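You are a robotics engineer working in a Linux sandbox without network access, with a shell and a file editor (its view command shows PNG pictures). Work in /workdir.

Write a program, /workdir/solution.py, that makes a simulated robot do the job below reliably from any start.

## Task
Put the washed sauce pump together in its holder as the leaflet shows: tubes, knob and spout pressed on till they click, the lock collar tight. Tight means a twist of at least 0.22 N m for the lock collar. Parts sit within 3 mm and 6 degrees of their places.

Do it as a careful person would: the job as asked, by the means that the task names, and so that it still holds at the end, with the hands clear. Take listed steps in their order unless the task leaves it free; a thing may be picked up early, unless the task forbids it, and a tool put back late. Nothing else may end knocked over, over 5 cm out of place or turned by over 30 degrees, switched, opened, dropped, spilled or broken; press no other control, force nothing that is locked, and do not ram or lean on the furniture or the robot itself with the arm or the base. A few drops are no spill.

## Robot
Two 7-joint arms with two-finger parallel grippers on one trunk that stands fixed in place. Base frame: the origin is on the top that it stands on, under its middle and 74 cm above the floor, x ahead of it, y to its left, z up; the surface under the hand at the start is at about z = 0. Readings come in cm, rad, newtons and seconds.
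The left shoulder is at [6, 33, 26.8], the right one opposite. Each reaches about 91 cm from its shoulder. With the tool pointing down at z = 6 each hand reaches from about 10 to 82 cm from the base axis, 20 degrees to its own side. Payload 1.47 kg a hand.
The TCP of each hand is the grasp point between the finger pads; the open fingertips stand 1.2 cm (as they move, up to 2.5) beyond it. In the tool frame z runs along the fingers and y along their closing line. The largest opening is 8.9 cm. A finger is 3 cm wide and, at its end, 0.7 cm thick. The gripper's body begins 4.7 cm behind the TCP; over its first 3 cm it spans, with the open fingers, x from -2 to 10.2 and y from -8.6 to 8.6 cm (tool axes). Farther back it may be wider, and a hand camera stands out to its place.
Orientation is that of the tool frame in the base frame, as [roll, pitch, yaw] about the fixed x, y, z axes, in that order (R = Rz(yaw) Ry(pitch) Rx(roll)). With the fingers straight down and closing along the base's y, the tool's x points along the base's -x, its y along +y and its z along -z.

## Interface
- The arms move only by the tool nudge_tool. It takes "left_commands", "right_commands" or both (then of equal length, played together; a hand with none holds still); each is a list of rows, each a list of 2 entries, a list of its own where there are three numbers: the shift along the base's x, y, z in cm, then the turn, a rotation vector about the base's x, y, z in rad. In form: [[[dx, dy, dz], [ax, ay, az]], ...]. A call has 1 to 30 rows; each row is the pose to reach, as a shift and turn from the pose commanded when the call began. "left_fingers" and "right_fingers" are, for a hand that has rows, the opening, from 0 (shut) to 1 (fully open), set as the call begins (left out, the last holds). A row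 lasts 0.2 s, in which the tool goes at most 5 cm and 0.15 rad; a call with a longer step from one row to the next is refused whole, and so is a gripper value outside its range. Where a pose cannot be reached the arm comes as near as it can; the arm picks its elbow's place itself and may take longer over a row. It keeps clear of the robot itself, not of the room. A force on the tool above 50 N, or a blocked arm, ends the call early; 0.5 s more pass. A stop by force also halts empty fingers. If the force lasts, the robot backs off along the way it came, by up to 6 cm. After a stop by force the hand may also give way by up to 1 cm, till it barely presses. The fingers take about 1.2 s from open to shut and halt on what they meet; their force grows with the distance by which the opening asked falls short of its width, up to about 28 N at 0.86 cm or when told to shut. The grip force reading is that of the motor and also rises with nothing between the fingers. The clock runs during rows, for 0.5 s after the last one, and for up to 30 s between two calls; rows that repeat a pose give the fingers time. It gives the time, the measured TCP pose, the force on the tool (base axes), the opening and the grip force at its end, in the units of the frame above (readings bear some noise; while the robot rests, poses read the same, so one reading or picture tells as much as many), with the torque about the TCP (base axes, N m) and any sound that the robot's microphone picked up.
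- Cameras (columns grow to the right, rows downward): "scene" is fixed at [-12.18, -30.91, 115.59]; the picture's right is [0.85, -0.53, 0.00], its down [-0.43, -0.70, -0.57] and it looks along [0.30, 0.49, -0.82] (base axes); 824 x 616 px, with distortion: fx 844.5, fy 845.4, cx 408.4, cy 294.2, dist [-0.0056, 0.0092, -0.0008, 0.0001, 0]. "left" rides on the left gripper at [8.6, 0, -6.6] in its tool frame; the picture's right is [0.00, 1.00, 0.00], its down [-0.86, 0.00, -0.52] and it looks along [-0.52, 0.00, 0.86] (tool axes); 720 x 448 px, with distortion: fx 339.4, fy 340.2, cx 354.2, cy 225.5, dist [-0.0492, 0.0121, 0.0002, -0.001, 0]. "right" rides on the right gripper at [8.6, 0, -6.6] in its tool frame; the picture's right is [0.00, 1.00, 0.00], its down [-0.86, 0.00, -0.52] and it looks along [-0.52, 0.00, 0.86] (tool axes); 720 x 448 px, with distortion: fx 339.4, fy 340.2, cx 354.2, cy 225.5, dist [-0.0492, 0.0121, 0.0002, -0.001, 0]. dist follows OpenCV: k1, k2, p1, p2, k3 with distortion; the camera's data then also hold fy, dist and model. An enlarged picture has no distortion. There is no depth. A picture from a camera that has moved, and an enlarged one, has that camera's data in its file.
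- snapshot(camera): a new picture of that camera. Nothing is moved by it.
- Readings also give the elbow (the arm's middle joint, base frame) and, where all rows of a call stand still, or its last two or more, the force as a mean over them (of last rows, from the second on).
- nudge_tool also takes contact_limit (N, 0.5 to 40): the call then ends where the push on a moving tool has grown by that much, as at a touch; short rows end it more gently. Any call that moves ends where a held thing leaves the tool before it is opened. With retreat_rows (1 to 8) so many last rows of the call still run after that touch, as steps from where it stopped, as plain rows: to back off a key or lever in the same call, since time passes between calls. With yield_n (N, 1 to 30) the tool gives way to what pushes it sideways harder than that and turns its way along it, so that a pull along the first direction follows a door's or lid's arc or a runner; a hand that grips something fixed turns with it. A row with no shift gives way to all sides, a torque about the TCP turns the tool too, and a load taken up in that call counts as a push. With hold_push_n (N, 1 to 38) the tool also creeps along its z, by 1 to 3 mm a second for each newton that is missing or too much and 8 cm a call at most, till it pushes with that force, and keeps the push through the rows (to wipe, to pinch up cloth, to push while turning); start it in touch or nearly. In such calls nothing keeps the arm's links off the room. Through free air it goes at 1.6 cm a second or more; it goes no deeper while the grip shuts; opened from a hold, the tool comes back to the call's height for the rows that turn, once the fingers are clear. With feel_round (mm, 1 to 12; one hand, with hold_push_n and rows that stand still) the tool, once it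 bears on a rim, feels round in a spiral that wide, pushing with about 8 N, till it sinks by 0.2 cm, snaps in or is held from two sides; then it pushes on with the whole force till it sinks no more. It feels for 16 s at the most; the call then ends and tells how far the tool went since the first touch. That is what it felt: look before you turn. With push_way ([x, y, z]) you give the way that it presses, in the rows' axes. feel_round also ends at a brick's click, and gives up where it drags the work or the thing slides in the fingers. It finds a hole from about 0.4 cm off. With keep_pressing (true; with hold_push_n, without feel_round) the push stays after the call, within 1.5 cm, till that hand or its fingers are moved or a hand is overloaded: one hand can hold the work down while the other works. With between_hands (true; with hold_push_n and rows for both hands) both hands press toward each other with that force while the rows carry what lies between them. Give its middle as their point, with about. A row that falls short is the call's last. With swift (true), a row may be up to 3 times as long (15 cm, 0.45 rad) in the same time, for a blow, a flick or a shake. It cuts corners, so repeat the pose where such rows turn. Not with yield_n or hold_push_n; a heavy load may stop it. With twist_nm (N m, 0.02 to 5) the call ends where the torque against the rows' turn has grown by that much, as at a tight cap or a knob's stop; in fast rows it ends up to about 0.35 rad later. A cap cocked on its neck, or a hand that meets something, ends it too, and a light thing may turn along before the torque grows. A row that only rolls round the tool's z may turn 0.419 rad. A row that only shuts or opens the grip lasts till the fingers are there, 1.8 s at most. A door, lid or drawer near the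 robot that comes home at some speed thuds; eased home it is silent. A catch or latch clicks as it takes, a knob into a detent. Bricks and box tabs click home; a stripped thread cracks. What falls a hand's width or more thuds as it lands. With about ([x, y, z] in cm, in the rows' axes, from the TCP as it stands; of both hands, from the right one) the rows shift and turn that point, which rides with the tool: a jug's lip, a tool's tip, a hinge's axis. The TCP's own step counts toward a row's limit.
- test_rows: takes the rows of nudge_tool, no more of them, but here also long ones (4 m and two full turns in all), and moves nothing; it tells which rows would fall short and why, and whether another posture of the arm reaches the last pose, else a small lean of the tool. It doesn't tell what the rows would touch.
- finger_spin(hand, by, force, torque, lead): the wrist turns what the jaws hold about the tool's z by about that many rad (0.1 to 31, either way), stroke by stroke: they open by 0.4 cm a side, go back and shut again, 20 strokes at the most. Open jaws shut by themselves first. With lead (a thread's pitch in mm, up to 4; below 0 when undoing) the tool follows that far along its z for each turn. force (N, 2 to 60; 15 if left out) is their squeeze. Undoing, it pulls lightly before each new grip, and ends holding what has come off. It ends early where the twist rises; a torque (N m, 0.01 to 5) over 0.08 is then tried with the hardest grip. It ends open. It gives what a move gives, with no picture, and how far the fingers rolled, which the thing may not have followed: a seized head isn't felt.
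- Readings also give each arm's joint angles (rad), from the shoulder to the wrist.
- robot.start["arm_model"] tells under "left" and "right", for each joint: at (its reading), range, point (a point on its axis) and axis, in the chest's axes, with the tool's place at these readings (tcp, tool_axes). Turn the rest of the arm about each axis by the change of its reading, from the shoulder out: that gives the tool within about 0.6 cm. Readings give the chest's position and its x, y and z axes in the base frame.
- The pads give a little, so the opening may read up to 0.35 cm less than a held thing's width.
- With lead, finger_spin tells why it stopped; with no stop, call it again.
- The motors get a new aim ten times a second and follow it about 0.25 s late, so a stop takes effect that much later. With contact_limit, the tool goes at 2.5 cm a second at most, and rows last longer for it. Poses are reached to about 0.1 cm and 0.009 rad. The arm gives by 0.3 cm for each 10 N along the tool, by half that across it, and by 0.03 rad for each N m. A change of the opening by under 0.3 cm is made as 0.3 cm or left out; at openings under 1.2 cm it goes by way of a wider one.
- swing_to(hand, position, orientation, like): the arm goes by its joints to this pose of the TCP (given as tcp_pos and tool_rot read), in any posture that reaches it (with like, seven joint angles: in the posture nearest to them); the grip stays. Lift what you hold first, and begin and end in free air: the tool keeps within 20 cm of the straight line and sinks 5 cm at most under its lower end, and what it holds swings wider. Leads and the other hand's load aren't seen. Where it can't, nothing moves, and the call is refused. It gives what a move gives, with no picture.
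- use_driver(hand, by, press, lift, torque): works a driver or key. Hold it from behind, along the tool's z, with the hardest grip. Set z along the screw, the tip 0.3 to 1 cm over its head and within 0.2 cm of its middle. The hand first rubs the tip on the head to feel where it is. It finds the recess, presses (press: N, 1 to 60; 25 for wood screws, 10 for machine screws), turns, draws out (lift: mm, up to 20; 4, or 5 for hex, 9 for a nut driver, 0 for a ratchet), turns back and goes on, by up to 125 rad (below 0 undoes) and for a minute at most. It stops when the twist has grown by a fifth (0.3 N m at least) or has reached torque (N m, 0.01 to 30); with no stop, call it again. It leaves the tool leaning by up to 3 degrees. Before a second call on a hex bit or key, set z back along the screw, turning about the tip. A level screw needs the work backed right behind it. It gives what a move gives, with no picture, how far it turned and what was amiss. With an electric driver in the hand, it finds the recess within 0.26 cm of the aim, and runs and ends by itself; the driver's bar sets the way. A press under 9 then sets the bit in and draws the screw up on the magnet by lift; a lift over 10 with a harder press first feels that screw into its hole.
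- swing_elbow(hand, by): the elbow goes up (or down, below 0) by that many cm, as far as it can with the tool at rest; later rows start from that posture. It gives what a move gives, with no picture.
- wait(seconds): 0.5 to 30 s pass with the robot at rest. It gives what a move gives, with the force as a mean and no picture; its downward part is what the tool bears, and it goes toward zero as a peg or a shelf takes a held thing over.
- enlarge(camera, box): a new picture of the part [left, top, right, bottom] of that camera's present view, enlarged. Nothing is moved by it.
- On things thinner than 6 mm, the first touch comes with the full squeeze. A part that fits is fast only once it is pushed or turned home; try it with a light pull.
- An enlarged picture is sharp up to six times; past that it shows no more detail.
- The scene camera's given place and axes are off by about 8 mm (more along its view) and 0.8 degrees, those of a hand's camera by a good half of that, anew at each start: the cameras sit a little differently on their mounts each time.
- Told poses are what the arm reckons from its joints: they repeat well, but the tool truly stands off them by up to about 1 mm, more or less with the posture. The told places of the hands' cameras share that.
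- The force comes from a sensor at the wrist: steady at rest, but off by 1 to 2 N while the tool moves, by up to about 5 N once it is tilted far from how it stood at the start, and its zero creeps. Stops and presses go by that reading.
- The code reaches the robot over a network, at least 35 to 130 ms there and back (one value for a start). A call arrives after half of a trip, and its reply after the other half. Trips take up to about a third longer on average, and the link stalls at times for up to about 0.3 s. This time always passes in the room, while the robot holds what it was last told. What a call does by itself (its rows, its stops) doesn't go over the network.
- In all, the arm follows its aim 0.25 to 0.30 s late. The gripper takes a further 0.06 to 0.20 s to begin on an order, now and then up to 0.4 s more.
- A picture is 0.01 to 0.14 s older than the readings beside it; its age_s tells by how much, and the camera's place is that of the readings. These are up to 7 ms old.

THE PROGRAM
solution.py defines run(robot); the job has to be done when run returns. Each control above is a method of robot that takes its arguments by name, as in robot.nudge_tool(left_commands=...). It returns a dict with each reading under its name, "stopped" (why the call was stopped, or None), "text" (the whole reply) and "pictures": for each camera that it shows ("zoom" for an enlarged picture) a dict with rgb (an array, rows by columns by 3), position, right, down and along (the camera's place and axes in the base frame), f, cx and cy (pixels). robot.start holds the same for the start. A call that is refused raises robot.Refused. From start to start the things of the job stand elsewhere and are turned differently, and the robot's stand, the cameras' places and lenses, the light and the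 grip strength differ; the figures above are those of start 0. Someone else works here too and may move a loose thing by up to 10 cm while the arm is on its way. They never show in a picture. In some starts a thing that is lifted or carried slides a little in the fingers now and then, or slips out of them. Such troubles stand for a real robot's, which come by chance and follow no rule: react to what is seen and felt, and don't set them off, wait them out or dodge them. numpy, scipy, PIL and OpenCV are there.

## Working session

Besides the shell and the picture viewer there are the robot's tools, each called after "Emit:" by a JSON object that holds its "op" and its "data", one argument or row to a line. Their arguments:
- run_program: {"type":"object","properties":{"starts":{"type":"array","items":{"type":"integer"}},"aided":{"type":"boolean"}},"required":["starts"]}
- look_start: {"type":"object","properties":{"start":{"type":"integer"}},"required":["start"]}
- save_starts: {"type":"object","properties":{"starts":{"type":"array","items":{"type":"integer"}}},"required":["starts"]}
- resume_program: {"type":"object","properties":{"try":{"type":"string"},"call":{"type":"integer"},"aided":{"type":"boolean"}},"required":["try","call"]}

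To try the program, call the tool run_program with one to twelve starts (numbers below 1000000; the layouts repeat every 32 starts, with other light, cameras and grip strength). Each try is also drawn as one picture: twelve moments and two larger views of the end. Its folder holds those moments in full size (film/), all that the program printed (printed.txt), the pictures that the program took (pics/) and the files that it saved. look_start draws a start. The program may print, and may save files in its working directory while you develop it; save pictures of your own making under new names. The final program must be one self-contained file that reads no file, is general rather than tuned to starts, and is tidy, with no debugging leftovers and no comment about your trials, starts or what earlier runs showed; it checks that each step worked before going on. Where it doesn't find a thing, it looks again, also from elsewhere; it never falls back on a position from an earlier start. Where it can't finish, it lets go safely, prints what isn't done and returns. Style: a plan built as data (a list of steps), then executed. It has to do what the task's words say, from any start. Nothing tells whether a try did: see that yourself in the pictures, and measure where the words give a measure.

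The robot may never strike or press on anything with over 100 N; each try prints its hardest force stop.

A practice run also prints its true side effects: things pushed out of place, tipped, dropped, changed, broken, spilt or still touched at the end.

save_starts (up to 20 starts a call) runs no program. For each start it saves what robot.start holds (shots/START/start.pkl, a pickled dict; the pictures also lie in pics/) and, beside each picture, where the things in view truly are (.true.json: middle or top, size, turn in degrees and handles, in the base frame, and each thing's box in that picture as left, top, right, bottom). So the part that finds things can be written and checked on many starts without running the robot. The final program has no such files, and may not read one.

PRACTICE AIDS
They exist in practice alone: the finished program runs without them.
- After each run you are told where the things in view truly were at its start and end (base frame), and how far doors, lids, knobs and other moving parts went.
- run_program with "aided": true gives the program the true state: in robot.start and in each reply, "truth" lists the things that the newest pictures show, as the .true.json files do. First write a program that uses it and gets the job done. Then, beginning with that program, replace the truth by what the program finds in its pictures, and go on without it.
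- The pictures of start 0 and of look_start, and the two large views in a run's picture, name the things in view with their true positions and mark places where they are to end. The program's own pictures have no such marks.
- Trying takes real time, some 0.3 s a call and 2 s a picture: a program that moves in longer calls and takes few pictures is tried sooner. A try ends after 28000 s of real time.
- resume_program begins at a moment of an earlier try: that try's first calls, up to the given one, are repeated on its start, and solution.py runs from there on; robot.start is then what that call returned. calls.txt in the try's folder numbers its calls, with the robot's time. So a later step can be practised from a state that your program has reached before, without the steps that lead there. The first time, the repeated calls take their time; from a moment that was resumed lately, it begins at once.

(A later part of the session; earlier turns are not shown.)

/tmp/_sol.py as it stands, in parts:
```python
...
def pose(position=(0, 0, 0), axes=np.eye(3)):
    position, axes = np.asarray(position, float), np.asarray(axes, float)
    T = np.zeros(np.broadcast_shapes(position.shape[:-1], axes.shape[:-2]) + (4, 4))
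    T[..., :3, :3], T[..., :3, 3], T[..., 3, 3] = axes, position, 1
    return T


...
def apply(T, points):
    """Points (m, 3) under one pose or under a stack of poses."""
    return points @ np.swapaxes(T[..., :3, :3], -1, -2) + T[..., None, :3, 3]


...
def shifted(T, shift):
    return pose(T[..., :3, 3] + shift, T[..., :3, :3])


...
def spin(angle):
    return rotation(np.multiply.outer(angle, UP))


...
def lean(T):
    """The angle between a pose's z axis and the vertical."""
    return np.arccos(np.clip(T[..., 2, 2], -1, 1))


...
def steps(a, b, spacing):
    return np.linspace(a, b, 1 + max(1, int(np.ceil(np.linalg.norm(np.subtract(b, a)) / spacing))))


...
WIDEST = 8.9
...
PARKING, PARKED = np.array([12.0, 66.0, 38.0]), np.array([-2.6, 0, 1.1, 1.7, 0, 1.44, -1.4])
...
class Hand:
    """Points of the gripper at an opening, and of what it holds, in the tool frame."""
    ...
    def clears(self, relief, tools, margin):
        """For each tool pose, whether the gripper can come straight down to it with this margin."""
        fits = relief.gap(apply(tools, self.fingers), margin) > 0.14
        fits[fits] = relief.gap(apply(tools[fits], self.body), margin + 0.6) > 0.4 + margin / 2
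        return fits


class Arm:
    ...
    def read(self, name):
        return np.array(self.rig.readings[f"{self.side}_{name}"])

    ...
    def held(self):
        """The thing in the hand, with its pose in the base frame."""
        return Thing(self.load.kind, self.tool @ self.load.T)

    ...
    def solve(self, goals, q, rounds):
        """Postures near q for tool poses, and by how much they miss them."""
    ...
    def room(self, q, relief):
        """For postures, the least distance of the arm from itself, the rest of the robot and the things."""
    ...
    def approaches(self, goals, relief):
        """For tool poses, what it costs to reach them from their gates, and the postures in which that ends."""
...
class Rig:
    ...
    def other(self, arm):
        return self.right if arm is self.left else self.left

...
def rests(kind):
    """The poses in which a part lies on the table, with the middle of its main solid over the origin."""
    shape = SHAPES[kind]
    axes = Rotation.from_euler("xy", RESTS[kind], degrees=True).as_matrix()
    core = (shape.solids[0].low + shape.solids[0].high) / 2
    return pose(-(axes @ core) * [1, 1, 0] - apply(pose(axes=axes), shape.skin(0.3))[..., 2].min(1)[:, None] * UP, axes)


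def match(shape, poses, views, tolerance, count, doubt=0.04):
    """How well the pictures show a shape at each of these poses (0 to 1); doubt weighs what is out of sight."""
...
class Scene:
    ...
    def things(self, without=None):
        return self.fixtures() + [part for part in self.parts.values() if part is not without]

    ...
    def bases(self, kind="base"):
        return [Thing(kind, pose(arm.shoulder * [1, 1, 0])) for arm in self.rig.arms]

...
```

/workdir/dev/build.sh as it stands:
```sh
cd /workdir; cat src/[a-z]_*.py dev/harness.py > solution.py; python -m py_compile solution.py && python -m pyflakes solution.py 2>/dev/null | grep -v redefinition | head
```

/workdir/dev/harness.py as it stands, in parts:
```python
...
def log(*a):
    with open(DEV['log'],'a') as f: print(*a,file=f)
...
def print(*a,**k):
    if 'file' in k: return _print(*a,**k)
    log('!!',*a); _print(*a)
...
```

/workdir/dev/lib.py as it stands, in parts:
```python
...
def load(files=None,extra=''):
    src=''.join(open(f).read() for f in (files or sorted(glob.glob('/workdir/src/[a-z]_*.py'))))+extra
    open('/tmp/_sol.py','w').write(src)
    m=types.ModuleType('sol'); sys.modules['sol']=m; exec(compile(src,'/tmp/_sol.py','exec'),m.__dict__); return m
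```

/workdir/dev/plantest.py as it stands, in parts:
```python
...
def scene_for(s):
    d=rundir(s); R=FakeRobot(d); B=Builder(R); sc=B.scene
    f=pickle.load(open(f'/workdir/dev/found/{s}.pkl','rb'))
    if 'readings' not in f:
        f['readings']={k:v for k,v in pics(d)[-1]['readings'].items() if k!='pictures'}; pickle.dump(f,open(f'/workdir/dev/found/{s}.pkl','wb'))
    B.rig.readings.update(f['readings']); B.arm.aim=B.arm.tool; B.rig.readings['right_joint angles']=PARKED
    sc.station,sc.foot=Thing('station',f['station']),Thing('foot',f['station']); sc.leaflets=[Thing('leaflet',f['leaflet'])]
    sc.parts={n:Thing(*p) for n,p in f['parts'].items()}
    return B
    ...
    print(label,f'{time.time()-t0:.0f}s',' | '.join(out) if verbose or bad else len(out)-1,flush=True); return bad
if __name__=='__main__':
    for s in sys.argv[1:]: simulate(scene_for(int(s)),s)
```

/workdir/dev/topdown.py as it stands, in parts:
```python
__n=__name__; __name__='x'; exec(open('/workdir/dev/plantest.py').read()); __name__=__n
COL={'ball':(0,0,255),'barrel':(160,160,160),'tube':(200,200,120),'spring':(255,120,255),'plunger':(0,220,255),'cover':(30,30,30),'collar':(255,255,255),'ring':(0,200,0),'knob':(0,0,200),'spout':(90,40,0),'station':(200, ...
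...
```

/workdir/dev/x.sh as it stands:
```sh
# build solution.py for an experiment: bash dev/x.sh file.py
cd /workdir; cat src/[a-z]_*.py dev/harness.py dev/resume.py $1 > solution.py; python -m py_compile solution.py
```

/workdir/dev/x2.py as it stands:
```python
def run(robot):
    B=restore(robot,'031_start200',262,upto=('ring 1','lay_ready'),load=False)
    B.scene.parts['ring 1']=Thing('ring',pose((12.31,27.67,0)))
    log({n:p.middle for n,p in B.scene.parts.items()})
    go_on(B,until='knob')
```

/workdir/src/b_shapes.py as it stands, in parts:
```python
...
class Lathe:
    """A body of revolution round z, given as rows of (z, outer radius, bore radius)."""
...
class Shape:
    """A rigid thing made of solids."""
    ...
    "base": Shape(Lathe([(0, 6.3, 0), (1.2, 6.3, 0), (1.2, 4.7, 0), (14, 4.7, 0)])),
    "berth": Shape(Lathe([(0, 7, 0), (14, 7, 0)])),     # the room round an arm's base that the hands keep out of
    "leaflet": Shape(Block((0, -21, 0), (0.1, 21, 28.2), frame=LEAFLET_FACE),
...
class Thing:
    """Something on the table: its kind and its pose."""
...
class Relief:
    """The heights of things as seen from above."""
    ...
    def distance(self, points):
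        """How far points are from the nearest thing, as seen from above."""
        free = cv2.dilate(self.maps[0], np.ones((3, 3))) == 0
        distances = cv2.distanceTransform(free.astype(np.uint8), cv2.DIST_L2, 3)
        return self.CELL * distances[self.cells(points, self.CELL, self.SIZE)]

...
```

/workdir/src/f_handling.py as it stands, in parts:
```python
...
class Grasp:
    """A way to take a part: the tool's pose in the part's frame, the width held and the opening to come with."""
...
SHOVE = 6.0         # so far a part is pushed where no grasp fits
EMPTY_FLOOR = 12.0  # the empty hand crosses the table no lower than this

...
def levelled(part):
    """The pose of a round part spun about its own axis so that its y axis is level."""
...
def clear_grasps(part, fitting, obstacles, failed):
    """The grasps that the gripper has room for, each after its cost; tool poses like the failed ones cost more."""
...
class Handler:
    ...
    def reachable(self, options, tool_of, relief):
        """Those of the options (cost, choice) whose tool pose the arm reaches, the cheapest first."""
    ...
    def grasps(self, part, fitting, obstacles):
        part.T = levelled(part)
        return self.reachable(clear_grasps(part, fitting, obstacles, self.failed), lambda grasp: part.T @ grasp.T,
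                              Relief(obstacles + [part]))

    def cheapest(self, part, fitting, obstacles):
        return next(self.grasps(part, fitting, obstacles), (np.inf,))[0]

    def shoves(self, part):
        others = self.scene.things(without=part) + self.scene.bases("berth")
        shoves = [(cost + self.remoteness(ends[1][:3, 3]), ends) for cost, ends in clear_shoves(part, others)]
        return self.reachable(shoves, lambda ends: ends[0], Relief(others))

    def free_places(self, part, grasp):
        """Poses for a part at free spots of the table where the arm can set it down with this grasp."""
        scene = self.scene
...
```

```bash
cd /workdir; cut -c1-250 runs/037_start200/log.txt
```

```text
3 t452 nur 11  p 15.45 24.62 7.85 r 3.14 -1.047 2.361 F 0.5 -0.4 -0.4 M 0.04 0.08 0.04 w 4.61  
True
4 t453 nur 1 fingers=0.52 p 15.4 24.61 7.92 r 3.138 -1.047 2.361 F 0.4 -0.4 -0.4 M 0.05 0.09 0.04 w 4.61  
4.6 0 right hand would fall short: row 1, 2, 3, 4, 5, 6, 7, 8, 9, 10, 11, 12, 13, 14, 15, 16, 17, 18, 19, 20, 21 (row 1: the arm would meet the robot's body; short by 1.0 cm and 0.0 rad; no clear posture re
4.6 0.3 right hand would fall short: row 1, 2, 3, 4, 5, 6, 7, 8, 9, 10, 11, 12, 13, 14, 15, 16, 17, 18, 19, 20, 21 (row 1: the arm would meet the robot's body; short by 0.7 cm and 0.0 rad; no clear posture re
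4.6 0.6 right hand would fall short: row 1, 2, 3, 4, 5, 6, 7, 8, 9, 10, 11, 12, 13, 14, 15, 16, 17, 18, 19, 20, 21 (row 1: the arm would meet the robot's body; short by 0.4 cm and 0.0 rad; another posture of 
4.6 1.0 every row is in reach
4.6 1.5 every row is in reach
5 t455 nur 1 fingers=0.73 p 15.4 24.61 7.92 r 3.138 -1.047 2.361 F 0.4 -0.5 -0.4 M 0.05 0.08 0.02 w 6.53  
6.5 0 right hand would fall short: row 1, 2, 3, 4, 5, 6, 7, 8, 9, 10, 11, 12, 13, 14, 15, 16, 17, 18, 19, 20, 21 (row 1: the arm would meet the robot's body; short by 0.4 cm and 0.0 rad; no clear posture re
6.5 0.3 every row is in reach
6.5 0.6 every row is in reach
6.5 1.0 every row is in reach
6.5 1.5 every row is in reach
6 t457 nur 1 fingers=1.0 p 15.4 24.61 7.92 r 3.138 -1.047 2.361 F 0.3 -0.5 -0.4 M 0.06 0.07 0.01 w 8.88  
8.9 0 every row is in reach
8.9 0.3 every row is in reach
8.9 0.6 every row is in reach
8.9 1.0 every row is in reach
8.9 1.5 every row is in reach
7 t460 nur 1 fingers=0.0 p 15.4 24.61 7.9 r 3.138 -1.047 2.361 F 0.3 -0.5 -0.3 M 0.05 0.06 0.01 w 0.0  
0 0 right hand would fall short: row 1, 2, 3, 4, 5, 6, 7, 8, 9, 10, 11, 12, 13, 14, 15, 16, 17, 18, 19, 20, 21 (row 1: the arm would meet the robot's body; short by 1.4 cm and 0.0 rad; no clear posture re
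0 0.3 right hand would fall short: row 1, 2, 3, 4, 5, 6, 7, 8, 9, 10, 11, 12, 13, 14, 15, 16, 17, 18, 19, 20, 21 (row 1: the arm would meet the robot's body; short by 1.0 cm and 0.0 rad; no clear posture re
0 0.6 right hand would fall short: row 1, 2, 3, 4, 5, 6, 7, 8, 9, 10, 11, 12, 13, 14, 15, 16, 17, 18, 19, 20, 21 (row 1: the arm would meet the robot's body; short by 0.7 cm and 0.0 rad; no clear posture re
0 1.0 right hand would fall short: row 1, 2, 3, 4, 5, 6, 7, 8, 9, 10, 11, 12, 13, 14, 15, 16, 17, 18, 19, 20, 21 (row 1: the arm would meet the robot's body; short by 0.4 cm and 0.0 rad; another posture of 
0 1.5 every row is in reach
```

```bash
cd /workdir; python - <<'E'
s=open('src/b_shapes.py').read()
s=s.replace('''Shape(Lathe([(0, 7, 0), (14, 7, 0)])),     # the room round an arm's base that the hands keep out of''','''Shape(Lathe([(0, 7.7, 0), (14, 7.7, 0)])),     # the room round an arm's base that the arms do not enter''')
open('src/b_shapes.py','w').write(s)
s=open('src/f_handling.py').read()
s=s.replace('''        part.T = levelled(part)
        return self.reachable(clear_grasps(part, fitting, obstacles, self.failed), lambda grasp: part.T @ grasp.T,
                              Relief(obstacles + [part]))
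''','''        part.T = levelled(part)
        found = clear_grasps(part, fitting, obstacles, self.failed)
        if found and any(arm.distance(part.middle) < BY_A_BASE for arm in self.rig.arms):
            found = self.straddling(part, found, Relief(obstacles + self.scene.bases()))
        return self.reachable(found, lambda grasp: part.T @ grasp.T, Relief(obstacles + [part]))

    def straddling(self, part, found, relief):
        """Those of the grasps beside an arm's base for which wide open fingers can come down clear of it, and shut."""
        tools = np.array([part.T @ grasp.T for _, grasp in found])
        fits = Hand(WIDEST).clears(Relief(self.scene.bases("berth")), tools, 0.2)
        for opening in steps(2.0, WIDEST, 1.2):
            fits[fits] = Hand(opening).clears(relief, tools[fits], 0.2)
        return [(cost, Grasp(grasp.T, grasp.width, WIDEST)) for cost, grasp in itertools.compress(found, fits)]
''')
s=s.replace('''EMPTY_FLOOR = 12.0 ''','''BY_A_BASE = 11.0    # a part that lies nearer to an arm's axis leaves the hand little room
EMPTY_FLOOR = 12.0 ''')
open('src/f_handling.py','w').write(s)
E
bash dev/build.sh; cat > /tmp/t.py <<'E'
exec(open('/workdir/dev/plantest.py').read().replace("__name__=='__main__'","False"))
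B=scene_for(136); r=B.rig.right; l=B.rig.left; sc=B.scene; H=B.handler
sc.parts={}
for c,t,o,txt in pickle.load(open('/workdir/runs/036_start200/probe.pkl','rb'))[:1]:
    t=shifted(t,[-0.06,0,0])
    for w in (4.6,6.5,8.9,0): print(w,l.distance(apply(t,Hand(w).fingers)).min(),l.distance(apply(t,Hand(w).body)).min())
lying=lambda k,p,yaw:pose(p,spin(yaw))@shifted(rests(k)[np.argmax(np.abs(np.sin(lean(rests(k)))))],0)
for arm in (r,l):
  B.rig.working=arm; B.rig.readings[B.rig.other(arm).side+'_joint angles']=PARKED
  for kind,T in (('ring',pose((12.3,27.5,0))),('ring',pose((13.7,33,0))),('ring',pose((15,33,0))),('ring',pose((16.5,33,0))),('ring',pose((18,33,0))),('ring',pose((10,41,0))),('ball',pose((12.5,30,0))),('ball',pose((13.5,29,0))),('ball',pose((11,39,0))),('ball',pose((14,39,0))),('ring',pose((12,-26,0))),('collar',pose((13,27,0))),('knob',pose((13,27,0))),('spring',pose((13,28,0)))):
    part=sc.parts['x']=Thing(kind,T)
    t0=time.time(); o=list(H.grasps(part,False,sc.things(without=part))); print(arm.side,kind,T[:2,3],min(a.distance(part.middle) for a in B.rig.arms).round(1),len(o),round(time.time()-t0,1),o and (round(o[0][0],1),np.degrees(np.pi-lean(part.T@o[0][1].T)).round()))
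E
python /tmp/t.py
```

```text
4.6 7.016154377291557 9.24014983019255
6.5 7.591253355620674 9.24014983019255
8.9 8.688411567087943 9.24014983019255
0 6.702092115209936 9.24014983019255
right ring [12.3 27.5] 8.4 2 0.4 (np.float64(5.8), np.float64(60.0))
right ring [13.7 33. ] 7.7 0 0.3 []
right ring [15. 33.] 9.0 0 0.4 []
right ring [16.5 33. ] 10.5 0 0.3 []
right ring [18. 33.] 12.0 26 0.3 (np.float64(2.3), np.float64(15.0))
right ring [10. 41.] 9.0 0 0.4 []
right ball [12.5 30. ] 7.2 0 0.3 []
right ball [13.5 29. ] 8.5 2 0.3 (np.float64(5.8), np.float64(60.0))
right ball [11. 39.] 7.8 0 0.3 []
right ball [14. 39.] 10.0 0 0.3 []
right ring [ 12. -26.] 9.2 0 0.3 []
right collar [13. 27.] 9.2 3 0.5 (np.float64(5.6), np.float64(60.0))
right knob [13. 27.] 9.2 34 0.8 (np.float64(2.4), np.float64(30.0))
right spring [13. 28.] 8.6 101 2.5 (np.float64(2.4), np.float64(30.0))
left ring [12.3 27.5] 8.4 0 0.3 []
left ring [13.7 33. ] 7.7 0 0.3 []
left ring [15. 33.] 9.0 0 0.3 []
left ring [16.5 33. ] 10.5 0 0.3 []
left ring [18. 33.] 12.0 11 0.3 (np.float64(4.7), np.float64(30.0))
left ring [10. 41.] 9.0 0 0.3 []
left ball [12.5 30. ] 7.2 0 0.3 []
left ball [13.5 29. ] 8.5 0 0.3 []
left ball [11. 39.] 7.8 0 0.3 []
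left ball [14. 39.] 10.0 2 0.3 (np.float64(4.3), np.float64(30.0))
left ring [ 12. -26.] 9.2 0 0.3 []
left collar [13. 27.] 9.2 0 0.4 []
left knob [13. 27.] 9.2 17 0.8 (np.float64(2.4), np.float64(30.0))
left spring [13. 28.] 8.6 39 2.3 (np.float64(2.5), np.float64(30.0))
```

```bash
cd /workdir; cat > /tmp/t.py <<'E'
exec(open('/workdir/dev/plantest.py').read().replace("__name__=='__main__'","False"))
B=scene_for(136); r=B.rig.right; l=B.rig.left; sc=B.scene; H=B.handler
sc.parts={}
for arm in (r,l):
  B.rig.working=arm; B.rig.readings[B.rig.other(arm).side+'_joint angles']=PARKED
  for kind,T in (('ring',pose((12.3,27.5,0))),('ring',pose((15,33,0))),('ring',pose((16.5,33,0))),('ring',pose((10,41,0))),('ball',pose((14,39,0))),('ring',pose((12,-26,0))),('collar',pose((13,27,0)))):
    part=sc.parts['x']=Thing(kind,T); obs=sc.things(without=part)
    f=clear_grasps(part,False,obs,[]); 
    tools=np.array([part.T@g.T for _,g in f]); a=Hand(WIDEST).clears(Relief(sc.bases('berth')),tools,0.2)
    g=H.straddling(part,f,Relief(obs+sc.bases()))
    rel=Relief(obs+[part])
    n=lambda f:len(list(H.reachable(f,lambda g:part.T@g.T,rel)))
    print(arm.side,kind,T[:2,3],min(a.distance(part.middle) for a in B.rig.arms).round(1),len(f),n(f),'berth',a.sum(),len(g),n(g))
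    if g and not n(g):
        ts=np.array([part.T@x.T for _,x in g]); c,q=arm.approaches(ts,rel); print('    room',np.sort(arm.room(q,rel))[::-1][:6],'miss',np.sort(arm.solve(ts,q,1)[1])[:6])
E
python /tmp/t.py
```

```text
right ring [12.3 27.5] 8.4 312 4 berth 2 2 2
right ring [15. 33.] 9.0 304 0 berth 0 0 0
right ring [16.5 33. ] 10.5 302 10 berth 0 0 0
right ring [10. 41.] 9.0 312 0 berth 3 3 0
    room [-0.41 -1.74 -2.98] miss [0.73 0.8  0.85]
right ball [14. 39.] 10.0 263 1 berth 6 6 0
    room [ 1.63  1.28  1.06  0.61 -1.35 -2.79] miss [0.32 0.36 0.44 0.59 0.71 0.76]
right ring [ 12. -26.] 9.2 304 3 berth 0 0 0
right collar [13. 27.] 9.2 624 22 berth 6 3 3
left ring [12.3 27.5] 8.4 312 1 berth 2 2 0
    room [3.15 2.94] miss [0.15 0.15]
left ring [15. 33.] 9.0 304 2 berth 0 0 0
left ring [16.5 33. ] 10.5 302 4 berth 0 0 0
left ring [10. 41.] 9.0 312 2 berth 3 3 0
    room [3.71 3.46 3.24] miss [0.15 0.15 0.15]
left ball [14. 39.] 10.0 263 6 berth 6 6 2
left ring [ 12. -26.] 9.2 304 7 berth 0 0 0
left collar [13. 27.] 9.2 624 7 berth 6 3 0
    room [3.85 3.67 3.37] miss [0.15 0.15 0.15]
```

```bash
cd /workdir; python - <<'E'
s=open('src/f_handling.py').read()
s=s.replace('''        """Those of the grasps beside an arm's base for which wide open fingers can come down clear of it, and shut."""
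''','''        """Grasps beside an arm's base, where those are best for which wide open fingers come down clear of it."""
''')
s=s.replace('''        return [(cost, Grasp(grasp.T, grasp.width, WIDEST)) for cost, grasp in itertools.compress(found, fits)]
''','''        return [(cost, Grasp(grasp.T, grasp.width, WIDEST)) if fit else (cost + 5, grasp)
                for (cost, grasp), fit in zip(found, fits)]
''').replace("if fit else (cost + 5","if clear else (cost + 5").replace("for (cost, grasp), fit in zip(found, fits)]","for (cost, grasp), clear in zip(found, fits)]")
open('src/f_handling.py','w').write(s)
E
sed -i 's/12.31,27.67/12.3,27.6/' dev/x2.py; bash dev/x.sh dev/x2.py
```

```text
(no output)
```

Emit:
{"op": "resume_program", "data": {
  "try": "031_start200",
  "call": 262,
  "aided": true
}}

```text
start 200: the program ran to its end; ended at 565 s after 150 calls; force stops 0; side effects: none; picture: runs/038_start200/film.png
truly, at the start (base frame, cm): valve ball middle [22.7, 24.6, 0.7], turned -62.0 degrees; valve ball middle [17.4, 42.8, 0.7], turned 144.0 degrees; return spring middle [51.8, 61.9, 2.3], turned -7.0 degrees; plunger middle [30.7, 47.7, 5.8], turned 117.0 degrees; pump cover middle [36.6, 19.1, 1.4], turned -9.0 degrees; portion ring middle [38.3, 20.7, 0.6], turned -166.0 degrees; portion ring middle [20.0, 31.2, 0.6], turned 18.0 degrees; pump barrel middle [39.0, 55.9, 2.9], turned -78.0 degrees; outlet tube middle [44.5, 47.5, 6.8], turned -90.0 degrees; lock collar middle [18.6, 18.3, 0.9], turned 155.0 degrees; red knob middle [23.6, 2.6, 1.5], turned 108.0 degrees; swivel spout middle [32.0, 2.2, 1.6], turned 3.0 degrees; valve foot middle [30.0, 31.5, 2.3], turned -90.0 degrees; sauce pump leaflet middle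 [58.8, 30.0, 13.3], turned -92.0 degrees; brass rinse nozzle middle [40.0, -11.5, 1.8], turned -90.0 degrees; grey wash jet middle [35.0, -11.5, 1.8], turned -90.0 degrees
truly, at the end (base frame, cm): 
lay ready (ring 1): the ring left the fingers
left ['knob', 'spout', 'barrel', 'tube', 'spring', 'plunger', 'cover', 'collar', 'ring 1', 'ring 2', 'knob', 'spout', 'spout']
```

```bash
cd /workdir; cut -c1-250 runs/038_start200/log.txt | grep -v snapshot | sed -n '25,100p'
```

```text
50 t438 nur 7  p 37.08 20.62 30.95 r -3.14 0.0 0.0 F 0.1 -0.4 0.0 M 0.07 0.0 0.02 w 8.88  
54 t442 nur 8  p 18.4 27.68 30.93 r -3.14 0.0 0.0 F 0.3 -0.3 -0.4 M 0.05 0.03 0.02 w 8.88  
58 t445 nur 6  p 31.25 23.61 30.97 r -3.138 0.0 0.0 F 0.4 -0.3 -0.1 M 0.05 0.04 0.01 w 8.88  
62 t450 nur 15  p 25.43 25.85 30.97 r -3.14 -0.002 1.573 F 0.4 -0.1 -0.5 M 0.03 0.05 0.02 w 8.88  
  MOUNT right True 11 [29.93 31.56  0.  ] [ 0.58 -0.46 -0.54]
66 t455 nur 8  p 19.19 6.81 29.96 r -3.14 -0.002 1.571 F 0.6 -0.1 0.0 M 0.03 0.07 0.01 w 8.88  
67 t457 swr 0  p 12.96 8.45 29.93 r 3.138 -0.002 2.358 F 0.1 -0.4 0.0 M 0.07 0.0 0.01 w 8.88  
69 t460 nur 12  p 15.6 24.25 7.46 r -3.142 -1.049 2.356 F 0.3 -0.2 -0.4 M 0.02 0.07 0.04 w 8.88  
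  APPROACH ring False w 2.6 open 8.9 tilt 60
71 enlarge camera=right box=[253, 236, 432, 348]
  fit ring q 0.77 moved [-0.21  0.   -0.15] [-1.5 -2.3  0. ] at [12.09 27.6   0.45] lean 2.8 err [-0.11  0.1  -0.15] tilt 0
  fit ring q 0.71 moved [ 0.02 -0.01  0.  ] [ 0.9 -0.   0.2] at [12.16 27.55  0.66] lean 2.4 err [-0.04  0.05  0.06] tilt 0
  fit ring q 0.72 moved [-0.04  0.02  0.  ] [ 0. -0.  0.] at [12.12 27.57  0.6 ] lean 0.0 err [-0.08  0.07  0.  ] tilt 0
  shown ring 0.70 sight 0.74 views 1
72 t464 nur 2 limit=4 p 13.01 26.7 5.47 r 3.141 -1.049 2.358 F 0.7 0.2 0.2 M -0.04 0.05 0.1 w 8.88  
73 t466 nur 7 limit=4 p 13.04 26.69 2.86 r -3.139 -1.049 2.356 F 0.5 -0.3 0.0 M 0.01 0.05 0.05 w 8.88  
74 t468 nur 1 fingers=0.18 p 13.11 26.66 2.91 r -3.14 -1.048 2.353 F 2.3 0.7 0.1 M -0.05 0.04 0.02 w 2.57  
75 t469 nur 2  p 13.11 26.66 2.91 r -3.14 -1.049 2.353 F 2.5 0.6 0.0 M -0.05 0.04 0.01 w 2.57  {'right hand out of reach, approached as far as the arm can': "row 1 (row 1: the arm would meet the robot's body; short by 1.3 cm and 0.0 rad)"}
76 t470 nur 3  p 14.06 25.65 5.41 r -3.14 -1.049 2.356 F 0.3 -0.4 -0.4 M 0.03 0.06 0.02 w 2.57  
78 t475 nur 21  p 11.76 8.62 31.28 r -3.138 0.0 2.356 F 0.0 -0.2 -0.1 M 0.04 -0.01 0.02 w 2.57  
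79 t479 swr 0  p 37.15 -4.85 31.23 r -3.138 0.0 -0.469 F 0.0 -0.3 -0.5 M 0.05 -0.01 0.02 w 2.57  
81 t482 nur 20  p 41.68 -0.5 15.52 r -3.136 -0.607 -0.471 F 0.3 -0.2 -1.2 M 0.01 -0.04 0.02 w 1.56 row 12 (right hand): the held thing left the tool {'heard': 'thud'}
!! lay ready (ring 1): the ring left the fingers
== lay_ready ring 1 call 81 cpu 6
82 t482 nur 1  p 41.64 -0.55 18.55 r -3.135 -0.608 -0.471 F 0.3 -0.6 -0.4 M 0.08 -0.01 0.05 w 1.56  
84 t485 nur 7  p 37.01 -4.68 30.04 r -3.138 -0.002 -0.468 F 0.1 0.0 -0.7 M 0.01 0.0 0.01 w 1.56  
85 t488 swr 0  p 11.92 -66.0 29.99 r 3.142 -0.004 -0.005 F 0.6 0.1 -0.6 M -0.01 0.08 0.02 w 1.56  
87 t490 nur 5  p 12.0 -65.98 38.03 r -3.141 -0.002 -0.003 F 0.4 0.4 -0.5 M -0.04 0.05 0.01 w 1.56  
88 t492 swr 0  p 9.38 -80.79 34.71 r 3.14 0.002 -0.1 F 0.1 -0.4 -0.4 M 0.05 0.0 0.02 w 1.56  
90 t494 nul 5  p 8.9 74.87 30.0 r -3.14 0.004 0.101 F -0.4 0.2 0.0 M -0.06 -0.06 0.0 w 4.61  
91 t496 swl 0  p 8.93 74.91 29.97 r 3.14 0.0 0.099 F -0.5 -0.1 -0.2 M -0.01 -0.05 0.0 w 4.61  
92 t498 nul 1 fingers=1.0 p 8.94 74.9 29.96 r -3.141 0.0 0.099 F -0.5 0.1 -0.1 M -0.03 -0.05 -0.01 w 8.83  
94 t504 nul 26  p 46.19 59.61 31.05 r -3.141 0.0 3.14 F -0.4 0.2 0.0 M -0.06 -0.04 -0.01 w 8.83  
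98 t508 nul 9  p 26.47 53.43 30.98 r -3.141 0.0 3.138 F -0.3 0.1 0.0 M -0.02 -0.03 -0.02 w 8.83  
101 test left left hand would fall short: row 13, 14, 15, 16, 17, 18, 19 (row 13: the arm would meet the robot's body; short by 0.2 cm and 1.222 rad; another posture of the arm reaches the last pose)
103 t511 nul 3  p 26.51 53.46 29.98 r -3.141 0.0 3.138 F -0.6 -0.1 -0.1 M 0.0 -0.07 -0.01 w 8.83  
104 t517 swl 0  p 34.86 30.98 30.03 r 3.142 0.002 -2.772 F -0.6 0.3 -0.1 M -0.07 -0.07 -0.02 w 8.83  
106 t518 nul 3  p 34.82 30.95 31.0 r 3.142 0.003 -2.772 F -0.4 0.0 -0.4 M -0.02 -0.05 -0.01 w 8.83  
110 t522 nul 9  p 25.12 11.21 31.03 r 3.14 0.0 -3.14 F -0.6 -0.2 -0.5 M 0.0 -0.08 -0.01 w 8.83  
114 t526 nul 9  p 46.13 3.68 30.98 r 3.14 -0.002 -3.14 F -0.4 0.1 -0.5 M -0.04 -0.04 -0.01 w 8.83  
118 t532 nul 15  p 33.08 21.65 30.98 r 3.138 -0.002 -1.569 F -0.4 0.1 -0.3 M -0.04 -0.05 -0.03 w 8.83  
122 t534 nul 3  p 33.11 21.64 30.03 r 3.138 -0.002 -1.571 F -0.5 0.0 -0.4 M -0.02 -0.05 -0.01 w 8.83  
123 t537 swl 0  p 42.5 12.22 30.04 r 3.14 0.002 -0.002 F -0.6 0.0 -0.3 M -0.02 -0.08 -0.03 w 8.83  
125 t539 nul 3  p 43.44 11.7 30.99 r 3.14 0.002 -0.004 F -0.6 0.1 -0.1 M -0.05 -0.07 -0.02 w 8.83  
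129 t543 nul 9  p 24.1 10.48 30.96 r 3.14 0.002 -0.004 F -0.5 0.0 -0.2 M -0.04 -0.06 -0.02 w 8.83  
133 t548 nul 12  p 43.56 31.58 30.97 r 3.14 0.002 -0.004 F -0.6 -0.1 -0.3 M -0.03 -0.08 -0.01 w 8.83  
137 t551 nul 3  p 43.59 31.6 30.02 r 3.138 0.002 -0.004 F -0.5 0.1 -0.1 M -0.05 -0.07 -0.02 w 8.83  
138 t553 swl 0  p 25.63 54.29 29.98 r 3.138 -0.002 0.002 F -0.6 0.0 -0.3 M -0.03 -0.09 -0.02 w 8.83  
140 t555 nul 3  p 25.6 54.27 31.0 r 3.14 0.0 0.0 F -0.7 0.1 -0.3 M -0.05 -0.1 -0.02 w 8.83  
144 t558 nul 8  p 43.55 51.57 30.99 r 3.14 0.0 0.0 F -0.5 0.1 -0.2 M -0.05 -0.08 -0.02 w 8.83  
148 t564 nul 15  p 33.1 49.6 31.04 r -3.142 0.0 1.571 F -0.4 -0.2 -0.2 M -0.01 -0.04 0.0 w 8.83  
  shown tube 0.58 sight 5.31 views 12
  shown tube 0.58 sight 5.31 views 12
  shown knob 0.73 sight 2.96 views 12
  shown spout 0.60 sight 3.23 views 12
  shown spout 0.61 sight 3.23 views 12
  shown plunger 0.55 sight 6.98 views 12
  shown ring 0.47 sight 6.56 views 12
  shown ring 0.69 sight 6.65 views 12
  shown spring 0.64 sight 3.42 views 12
  shown spring 0.63 sight 3.46 views 12
  shown cover 0.69 sight 5.53 views 12
  shown barrel 0.61 sight 2.38 views 12
  shown barrel 0.62 sight 2.39 views 12
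  shown collar 0.48 sight 3.19 views 12
  shown collar 0.64 sight 3.22 views 12
  SEARCH ring 0.64 [40.7   0.64  0.6 ] lean 0.0 err [  2.4  -20.16   0.  ] tilt 0
== lay_ready ring 2 call 150 cpu 12
!! left ['knob', 'spout', 'barrel', 'tube', 'spring', 'plunger', 'cover', 'collar', 'ring 1', 'ring 2', 'knob', 'spout', 'spout']
```

```bash
cd /workdir; cat dev/drops.py | head -40; cat dev/slips.py; ls runs | tail -40 | tr '\n' ' '
```

```text
"""drops.py A B [kind]: a part falls somewhere near the holder; can the planner make it handy?"""
__m=__name__; __name__="x"; exec(open("/workdir/dev/topdown.py").read()); __name__=__m
import os
COM={'spout':(1.0,0,1.8),'plunger':(0,0,3.8),'knob':(0,0,1.9),'tube':(0,0,5.4),'collar':(0,0,0.95)}
def settle(kind,xy,relief,rng):
    sh=SHAPES[kind]; com=np.array(COM.get(kind,sh.middle),float); pts=scatter(sh.skin(0.3),160)-com
    T=pose((*xy,0),Rotation.random(random_state=rng.integers(1<<30)).as_matrix()); h=-relief.gap(apply(T,pts),0.1); still=0
    for it in range(400):
        s=0.25 if still<3 else 0.08
        tw=rng.normal(size=(60,6))*s*np.r_[0.6,0.6,0,[1.5/sh.reach]*3]*rng.uniform(0.1,1,(60,1))
        C=pose(T[:3,3]+tw[:,:3],rotation(tw[:,3:])@T[:3,:3]); H=-relief.gap(apply(C,pts),0.1)
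        cost=H+0.05*np.linalg.norm(tw[:,:2],axis=1); k=cost.argmin()
        if cost[k]<h-1e-3: T,h,still=C[k],H[k],0
        else:
            still+=1
            if still>8: break
    return shifted(T,h*UP)@pose(-com)
def dropped(seed,only=None):
    rng=np.random.default_rng(seed); B=scene_for(128+seed%32); sc=B.scene; names=list(SEATS)
    name=only or names[rng.integers(12)]; k=names.index(name) if rng.random()<0.6 else min(2,names.index(name))
    for n in names[:k]: sc.parts[n]=Thing(kind_of(n),sc.seat(n)); sc.built.add(n)
    if k>2:
        for n in names[k:]:
            if not is_upright(sc.parts[n]): del sc.parts[n]
    sc.parts.pop(name,None)
    relief=Relief(sc.things()+sc.bases())
    while True:
        xy=sc.station.T[:2,3]+rng.normal((0,4),(7,11))
        T=settle(kind_of(name),xy,relief,rng); p=Thing(kind_of(name),T)
        if p.points(0.3)[:,2].min()<2.6 and p.middle[0]>3 and np.abs(local(sc.station.T,p.middle))[1]<35: break
    if name=='cover' and lean(T)>1.6: p.T=T@turned(pose(),[np.pi,0,0],p.shape.middle)
    sc.parts[name]=p; return B,name
def cached(seed,only=None):
    f=f'/workdir/dev/found/drop{seed}{only or ""}.pkl'
    if not os.path.exists(f):
        B,name=dropped(seed,only); pickle.dump((name,B.scene.built,{n:(p.kind,p.T) for n,p in B.scene.parts.items()}),open(f,'wb'))
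    name,built,parts=pickle.load(open(f,'rb')); B=scene_for(128+seed%32); B.scene.built=built; B.scene.parts={n:Thing(*p) for n,p in parts.items()}; return B,name
def recover(B,name):
    sc,H=B.scene,B.handler; out=[]
    def take(name,fitting):
"""where slipped parts ended: python dev/slips.py START..."""
import sys,re; sys.path.insert(0,'/workdir/dev')
from rec import *
np.set_printoptions(precision=1,suppress=True)
for s in sys.argv[1:]:
    R=list(stream(rdir(s)+'/replies.pkl')); L=open(rdir(s)+'/log.txt').read().splitlines(); n=0
    for l in L:
        m=re.match(r'(\d+) ',l)
        if m: n=int(m.group(1)); last=l
        m=re.search(r'the (\w+) left the fingers',l)
        if m:
            kind=m.group(1); p=R[n][1]['left_tcp_pos']; 
            prev=next(R[k][1] for k in range(n-1,0,-1) if isinstance(R[k][1],dict) and 'left_tcp_pos' in R[k][1])
            seen={}
            for k in range(n+1,min(n+75,len(R))):
                T=R[k][1].get('truth') if isinstance(R[k][1],dict) else None
                for t in T or []:
                    if kind in t['name']: seen.setdefault(tuple(np.round(t['centre']).astype(int).tolist()),(k,t['tilt']))
            print(s,n,kind,'from',np.array(prev['left_tcp_pos']),'slip at',np.array(p),f"dt {R[n][1]['t']-prev['t']:.1f}",'->',list(seen.items())[:4])
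022_start175 023_start174 023_start176 023_start177 023_start178 024_start179 024_start180 024_start181 024_start182 024_start183 025_start188 026_start188 027_start188 028_start188 029_start188 030_start184 030_start185 030_start186 030_start187 030_start189 030_start190 030_start191 030_start220 031_start192 031_start193 031_start194 031_start195 031_start196 031_start197 031_start198 031_start199 031_start200 031_start201 032_start197 033_start197 034_start200 035_start200 036_start200 037_start200 038_start200 
```

```bash
cd /workdir; cat dev/rec.py; cat > dev/carry.py <<'E'
"""how high and how long parts are carried: python dev/carry.py DIR..."""
import sys,re
for d in sys.argv[1:]:
    L=open(d+'/log.txt').read().splitlines(); held=False; step=''; out=[]; sw=0; n=0; slips=0
    for l in L:
        if l.startswith('=='): step=l.split(' call')[0][3:]
        if 'APPROACH' in l and 'None' not in l: kind=l.split()[1]; fit=l.split()[2]; w=float(l.split()[4]); n+=1; held=(kind,fit,w)
        m=re.match(r'\d+ t\d+ swl.* w ([\d.]+)',l)
        if m and held and abs(float(m.group(1))-held[2])<0.3: out.append(held[0]+('*' if held[1]=='True' else ''))
        if 'left the fingers' in l: slips+=1
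    print(d[-12:],'carries',n,'slips',slips,'swings with load',out)
E
python dev/carry.py runs/030_* runs/031_* runs/024_*; python dev/slips.py 179 180 181 182 183 184 185 186 187 189 190 191 220 192 193 194 195 196 198 199 201 2>&1 | cut -c1-230
```

```text
import pickle,cv2,glob,numpy as np
def stream(p):
    with open(p,'rb') as f:
        while True:
            try: yield pickle.load(f)
            except (EOFError,pickle.UnpicklingError): return
def unpack(r):
    if isinstance(r,dict) and r.get('pictures'): r=dict(r); r['pictures']={n:{**p,'rgb':cv2.imdecode(p['rgb'],1)} for n,p in r['pictures'].items()}
    return r
def rdir(s): return sorted(glob.glob(f'/workdir/runs/*_start{s}'))[-1] if str(s).isdigit() else s
class Replay:
    class Refused(Exception): pass
    def __init__(s,d): s.it=stream(d+'/replies.pkl'); s.start=unpack(next(s.it))
    def __getattr__(s,name):
        def f(**k):
            n,r=next(s.it); assert n==name,(n,name)
            if isinstance(r,str): raise s.Refused(r)
            return unpack(r)
        return f
class Run:
    """Recorded run: at(n) gives (Builder with state at picture call n, view, truth)."""
    def __init__(s,start,S):
        s.d=rdir(start); s.R=list(stream(s.d+'/replies.pkl')); s.states={x['n']:x for x in stream(s.d+'/states.pkl')}; s.S=S
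    def at(s,n):
        S=s.S; st=s.states[n]
        class Rb: start=unpack(s.R[0])
        B=S.Builder(Rb); sc=B.scene
        for k in (*range(1,12),n-1):
            if isinstance(s.R[k][1],dict): B.rig.readings.update({a:b for a,b in s.R[k][1].items() if a!='pictures'})
        sc.station,sc.foot=S.Thing('station',st['station']),S.Thing('foot',st['foot']); sc.leaflets=[S.Thing('leaflet',T) for T in st['leaflets']]
        sc.parts={k:S.Thing(*p) for k,p in st['parts'].items()}; sc.built=set(st['built']); sc.arm.mount_error[:]=st['mount_error']
        B.arm.load=st['load'] and S.Thing(*st['load']); B.arm.aim=st['aim']
        r=unpack(s.R[n][1]); return B,sc.view(list(r['pictures'].values())[0]),r.get('truth')
030_start184 carries 15 slips 0 swings with load []
030_start185 carries 15 slips 0 swings with load []
030_start186 carries 17 slips 0 swings with load ['barrel*', 'collar*', 'knob*', 'spout*']
030_start187 carries 15 slips 0 swings with load ['ball*', 'barrel', 'ring', 'knob', 'barrel*', 'tube*', 'ring*']
030_start189 carries 20 slips 2 swings with load ['cover', 'knob', 'barrel*', 'tube*', 'spring*']
030_start190 carries 16 slips 1 swings with load ['ring', 'barrel*']
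030_start191 carries 18 slips 0 swings with load ['ball*', 'barrel', 'barrel', 'barrel']
030_start220 carries 14 slips 0 swings with load ['tube*']
031_start192 carries 14 slips 0 swings with load ['barrel', 'barrel*', 'tube*']
031_start193 carries 18 slips 2 swings with load ['ball*', 'ball*', 'cover', 'spout', 'barrel*', 'spring*', 'plunger*', 'ring*', 'ring*']
031_start194 carries 19 slips 0 swings with load ['ball*', 'cover', 'collar', 'ring*', 'knob*']
031_start195 carries 18 slips 0 swings with load ['collar', 'barrel*', 'tube*', 'plunger', 'collar*', 'collar*']
031_start196 carries 19 slips 1 swings with load ['ball*', 'cover', 'cover', 'barrel', 'barrel*', 'tube*', 'collar*']
031_start197 carries 7 slips 0 swings with load []
031_start198 carries 16 slips 0 swings with load ['barrel', 'barrel*', 'tube*', 'spout*']
031_start199 carries 17 slips 1 swings with load ['cover', 'barrel']
031_start200 carries 6 slips 1 swings with load ['cover']
031_start201 carries 18 slips 0 swings with load ['barrel', 'cover', 'barrel', 'barrel*', 'plunger*', 'collar*', 'ring*']
024_start179 carries 16 slips 0 swings with load ['ball*', 'cover', 'plunger*']
024_start180 carries 15 slips 0 swings with load ['plunger', 'cover']
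024_start181 carries 16 slips 0 swings with load ['spring', 'barrel*']
024_start182 carries 20 slips 1 swings with load ['barrel', 'spring', 'barrel*', 'plunger*', 'collar*', 'knob*']
024_start183 carries 26 slips 3 swings with load ['cover', 'barrel*', 'tube', 'tube*', 'collar*', 'collar*', 'ring*', 'knob*']
182 181 collar from [ 5.  19.9  3.1] slip at [ 5.  19.9  5.7] dt 1.3 -> []
183 365 tube from [30.2 28.3 17.3] slip at [42.  11.2 14.3] dt 7.1 -> [((33, 8, 1), (366, 92)), ((33, 8, 4), (438, 92))]
183 441 tube from [37.8  7.2  5.4] slip at [37.8  7.2 11.1] dt 2.4 -> [((34, 8, 1), (442, 92))]
183 946 knob from [33.4 16.1  6. ] slip at [33.4 16.6 13.7] dt 1.7 -> [((20, 18, 2), (947, 180))]
189 272 spout from [34.8 41.  30.8] slip at [30.5 50.2 30.8] dt 2.4 -> [((32, 40, 2), (273, 90)), ((32, 40, 5), (344, 90)), ((21, 61, 6), (346, 93))]
189 649 ring from [33.8 14.5  5.2] slip at [33.7 14.5 11.9] dt 1.8 -> [((30, 34, 6), (650, 0)), ((34, 14, 1), (650, 0)), ((26, 7, 1), (650, 0))]
190 169 barrel from [ 26.7 -15.6  12.9] slip at [28.9 -8.5 16.4] dt 2.3 -> [((27, -15, 2), (170, 87)), ((27, -15, 4), (233, 87)), ((25, -17, 7), (235, 11)), ((24, -17, 6), (236, 0))]
193 182 ring from [19.1 18.4  5.6] slip at [22.2 10.5  5.1] dt 3.5 -> [((11, 60, 2), (183, 0)), ((25, 19, 1), (183, 0)), ((21, 13, 1), (183, 0))]
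193 277 barrel from [18.5 71.5 13. ] slip at [28.8 57.7 14.9] dt 3.4 -> [((24, 69, 2), (278, 87)), ((24, 69, 4), (341, 87)), ((15, 68, 6), (343, 0)), ((15, 68, 5), (347, 0))]
196 593 ring from [44.  45.6  5.3] slip at [40.2 43.3 14.2] dt 2.4 -> [((41, 43, 1), (594, 180)), ((30, 38, 14), (594, 0)), ((41, 43, 3), (656, 180)), ((42, 23, 2), (658, 180))]
199 406 cover from [ 15.8 -18.1   2.4] slip at [ 15.8 -18.1   4.9] dt 1.6 -> [((14, -17, 0), (407, 0)), ((14, -17, 3), (477, 0)), ((30, 6, 21), (479, 0))]
```

```bash
cd /workdir; bash dev/build.sh; cp -r src dev/src_039; awk 'length>120' src/*.py
```

```text
(no output)
```

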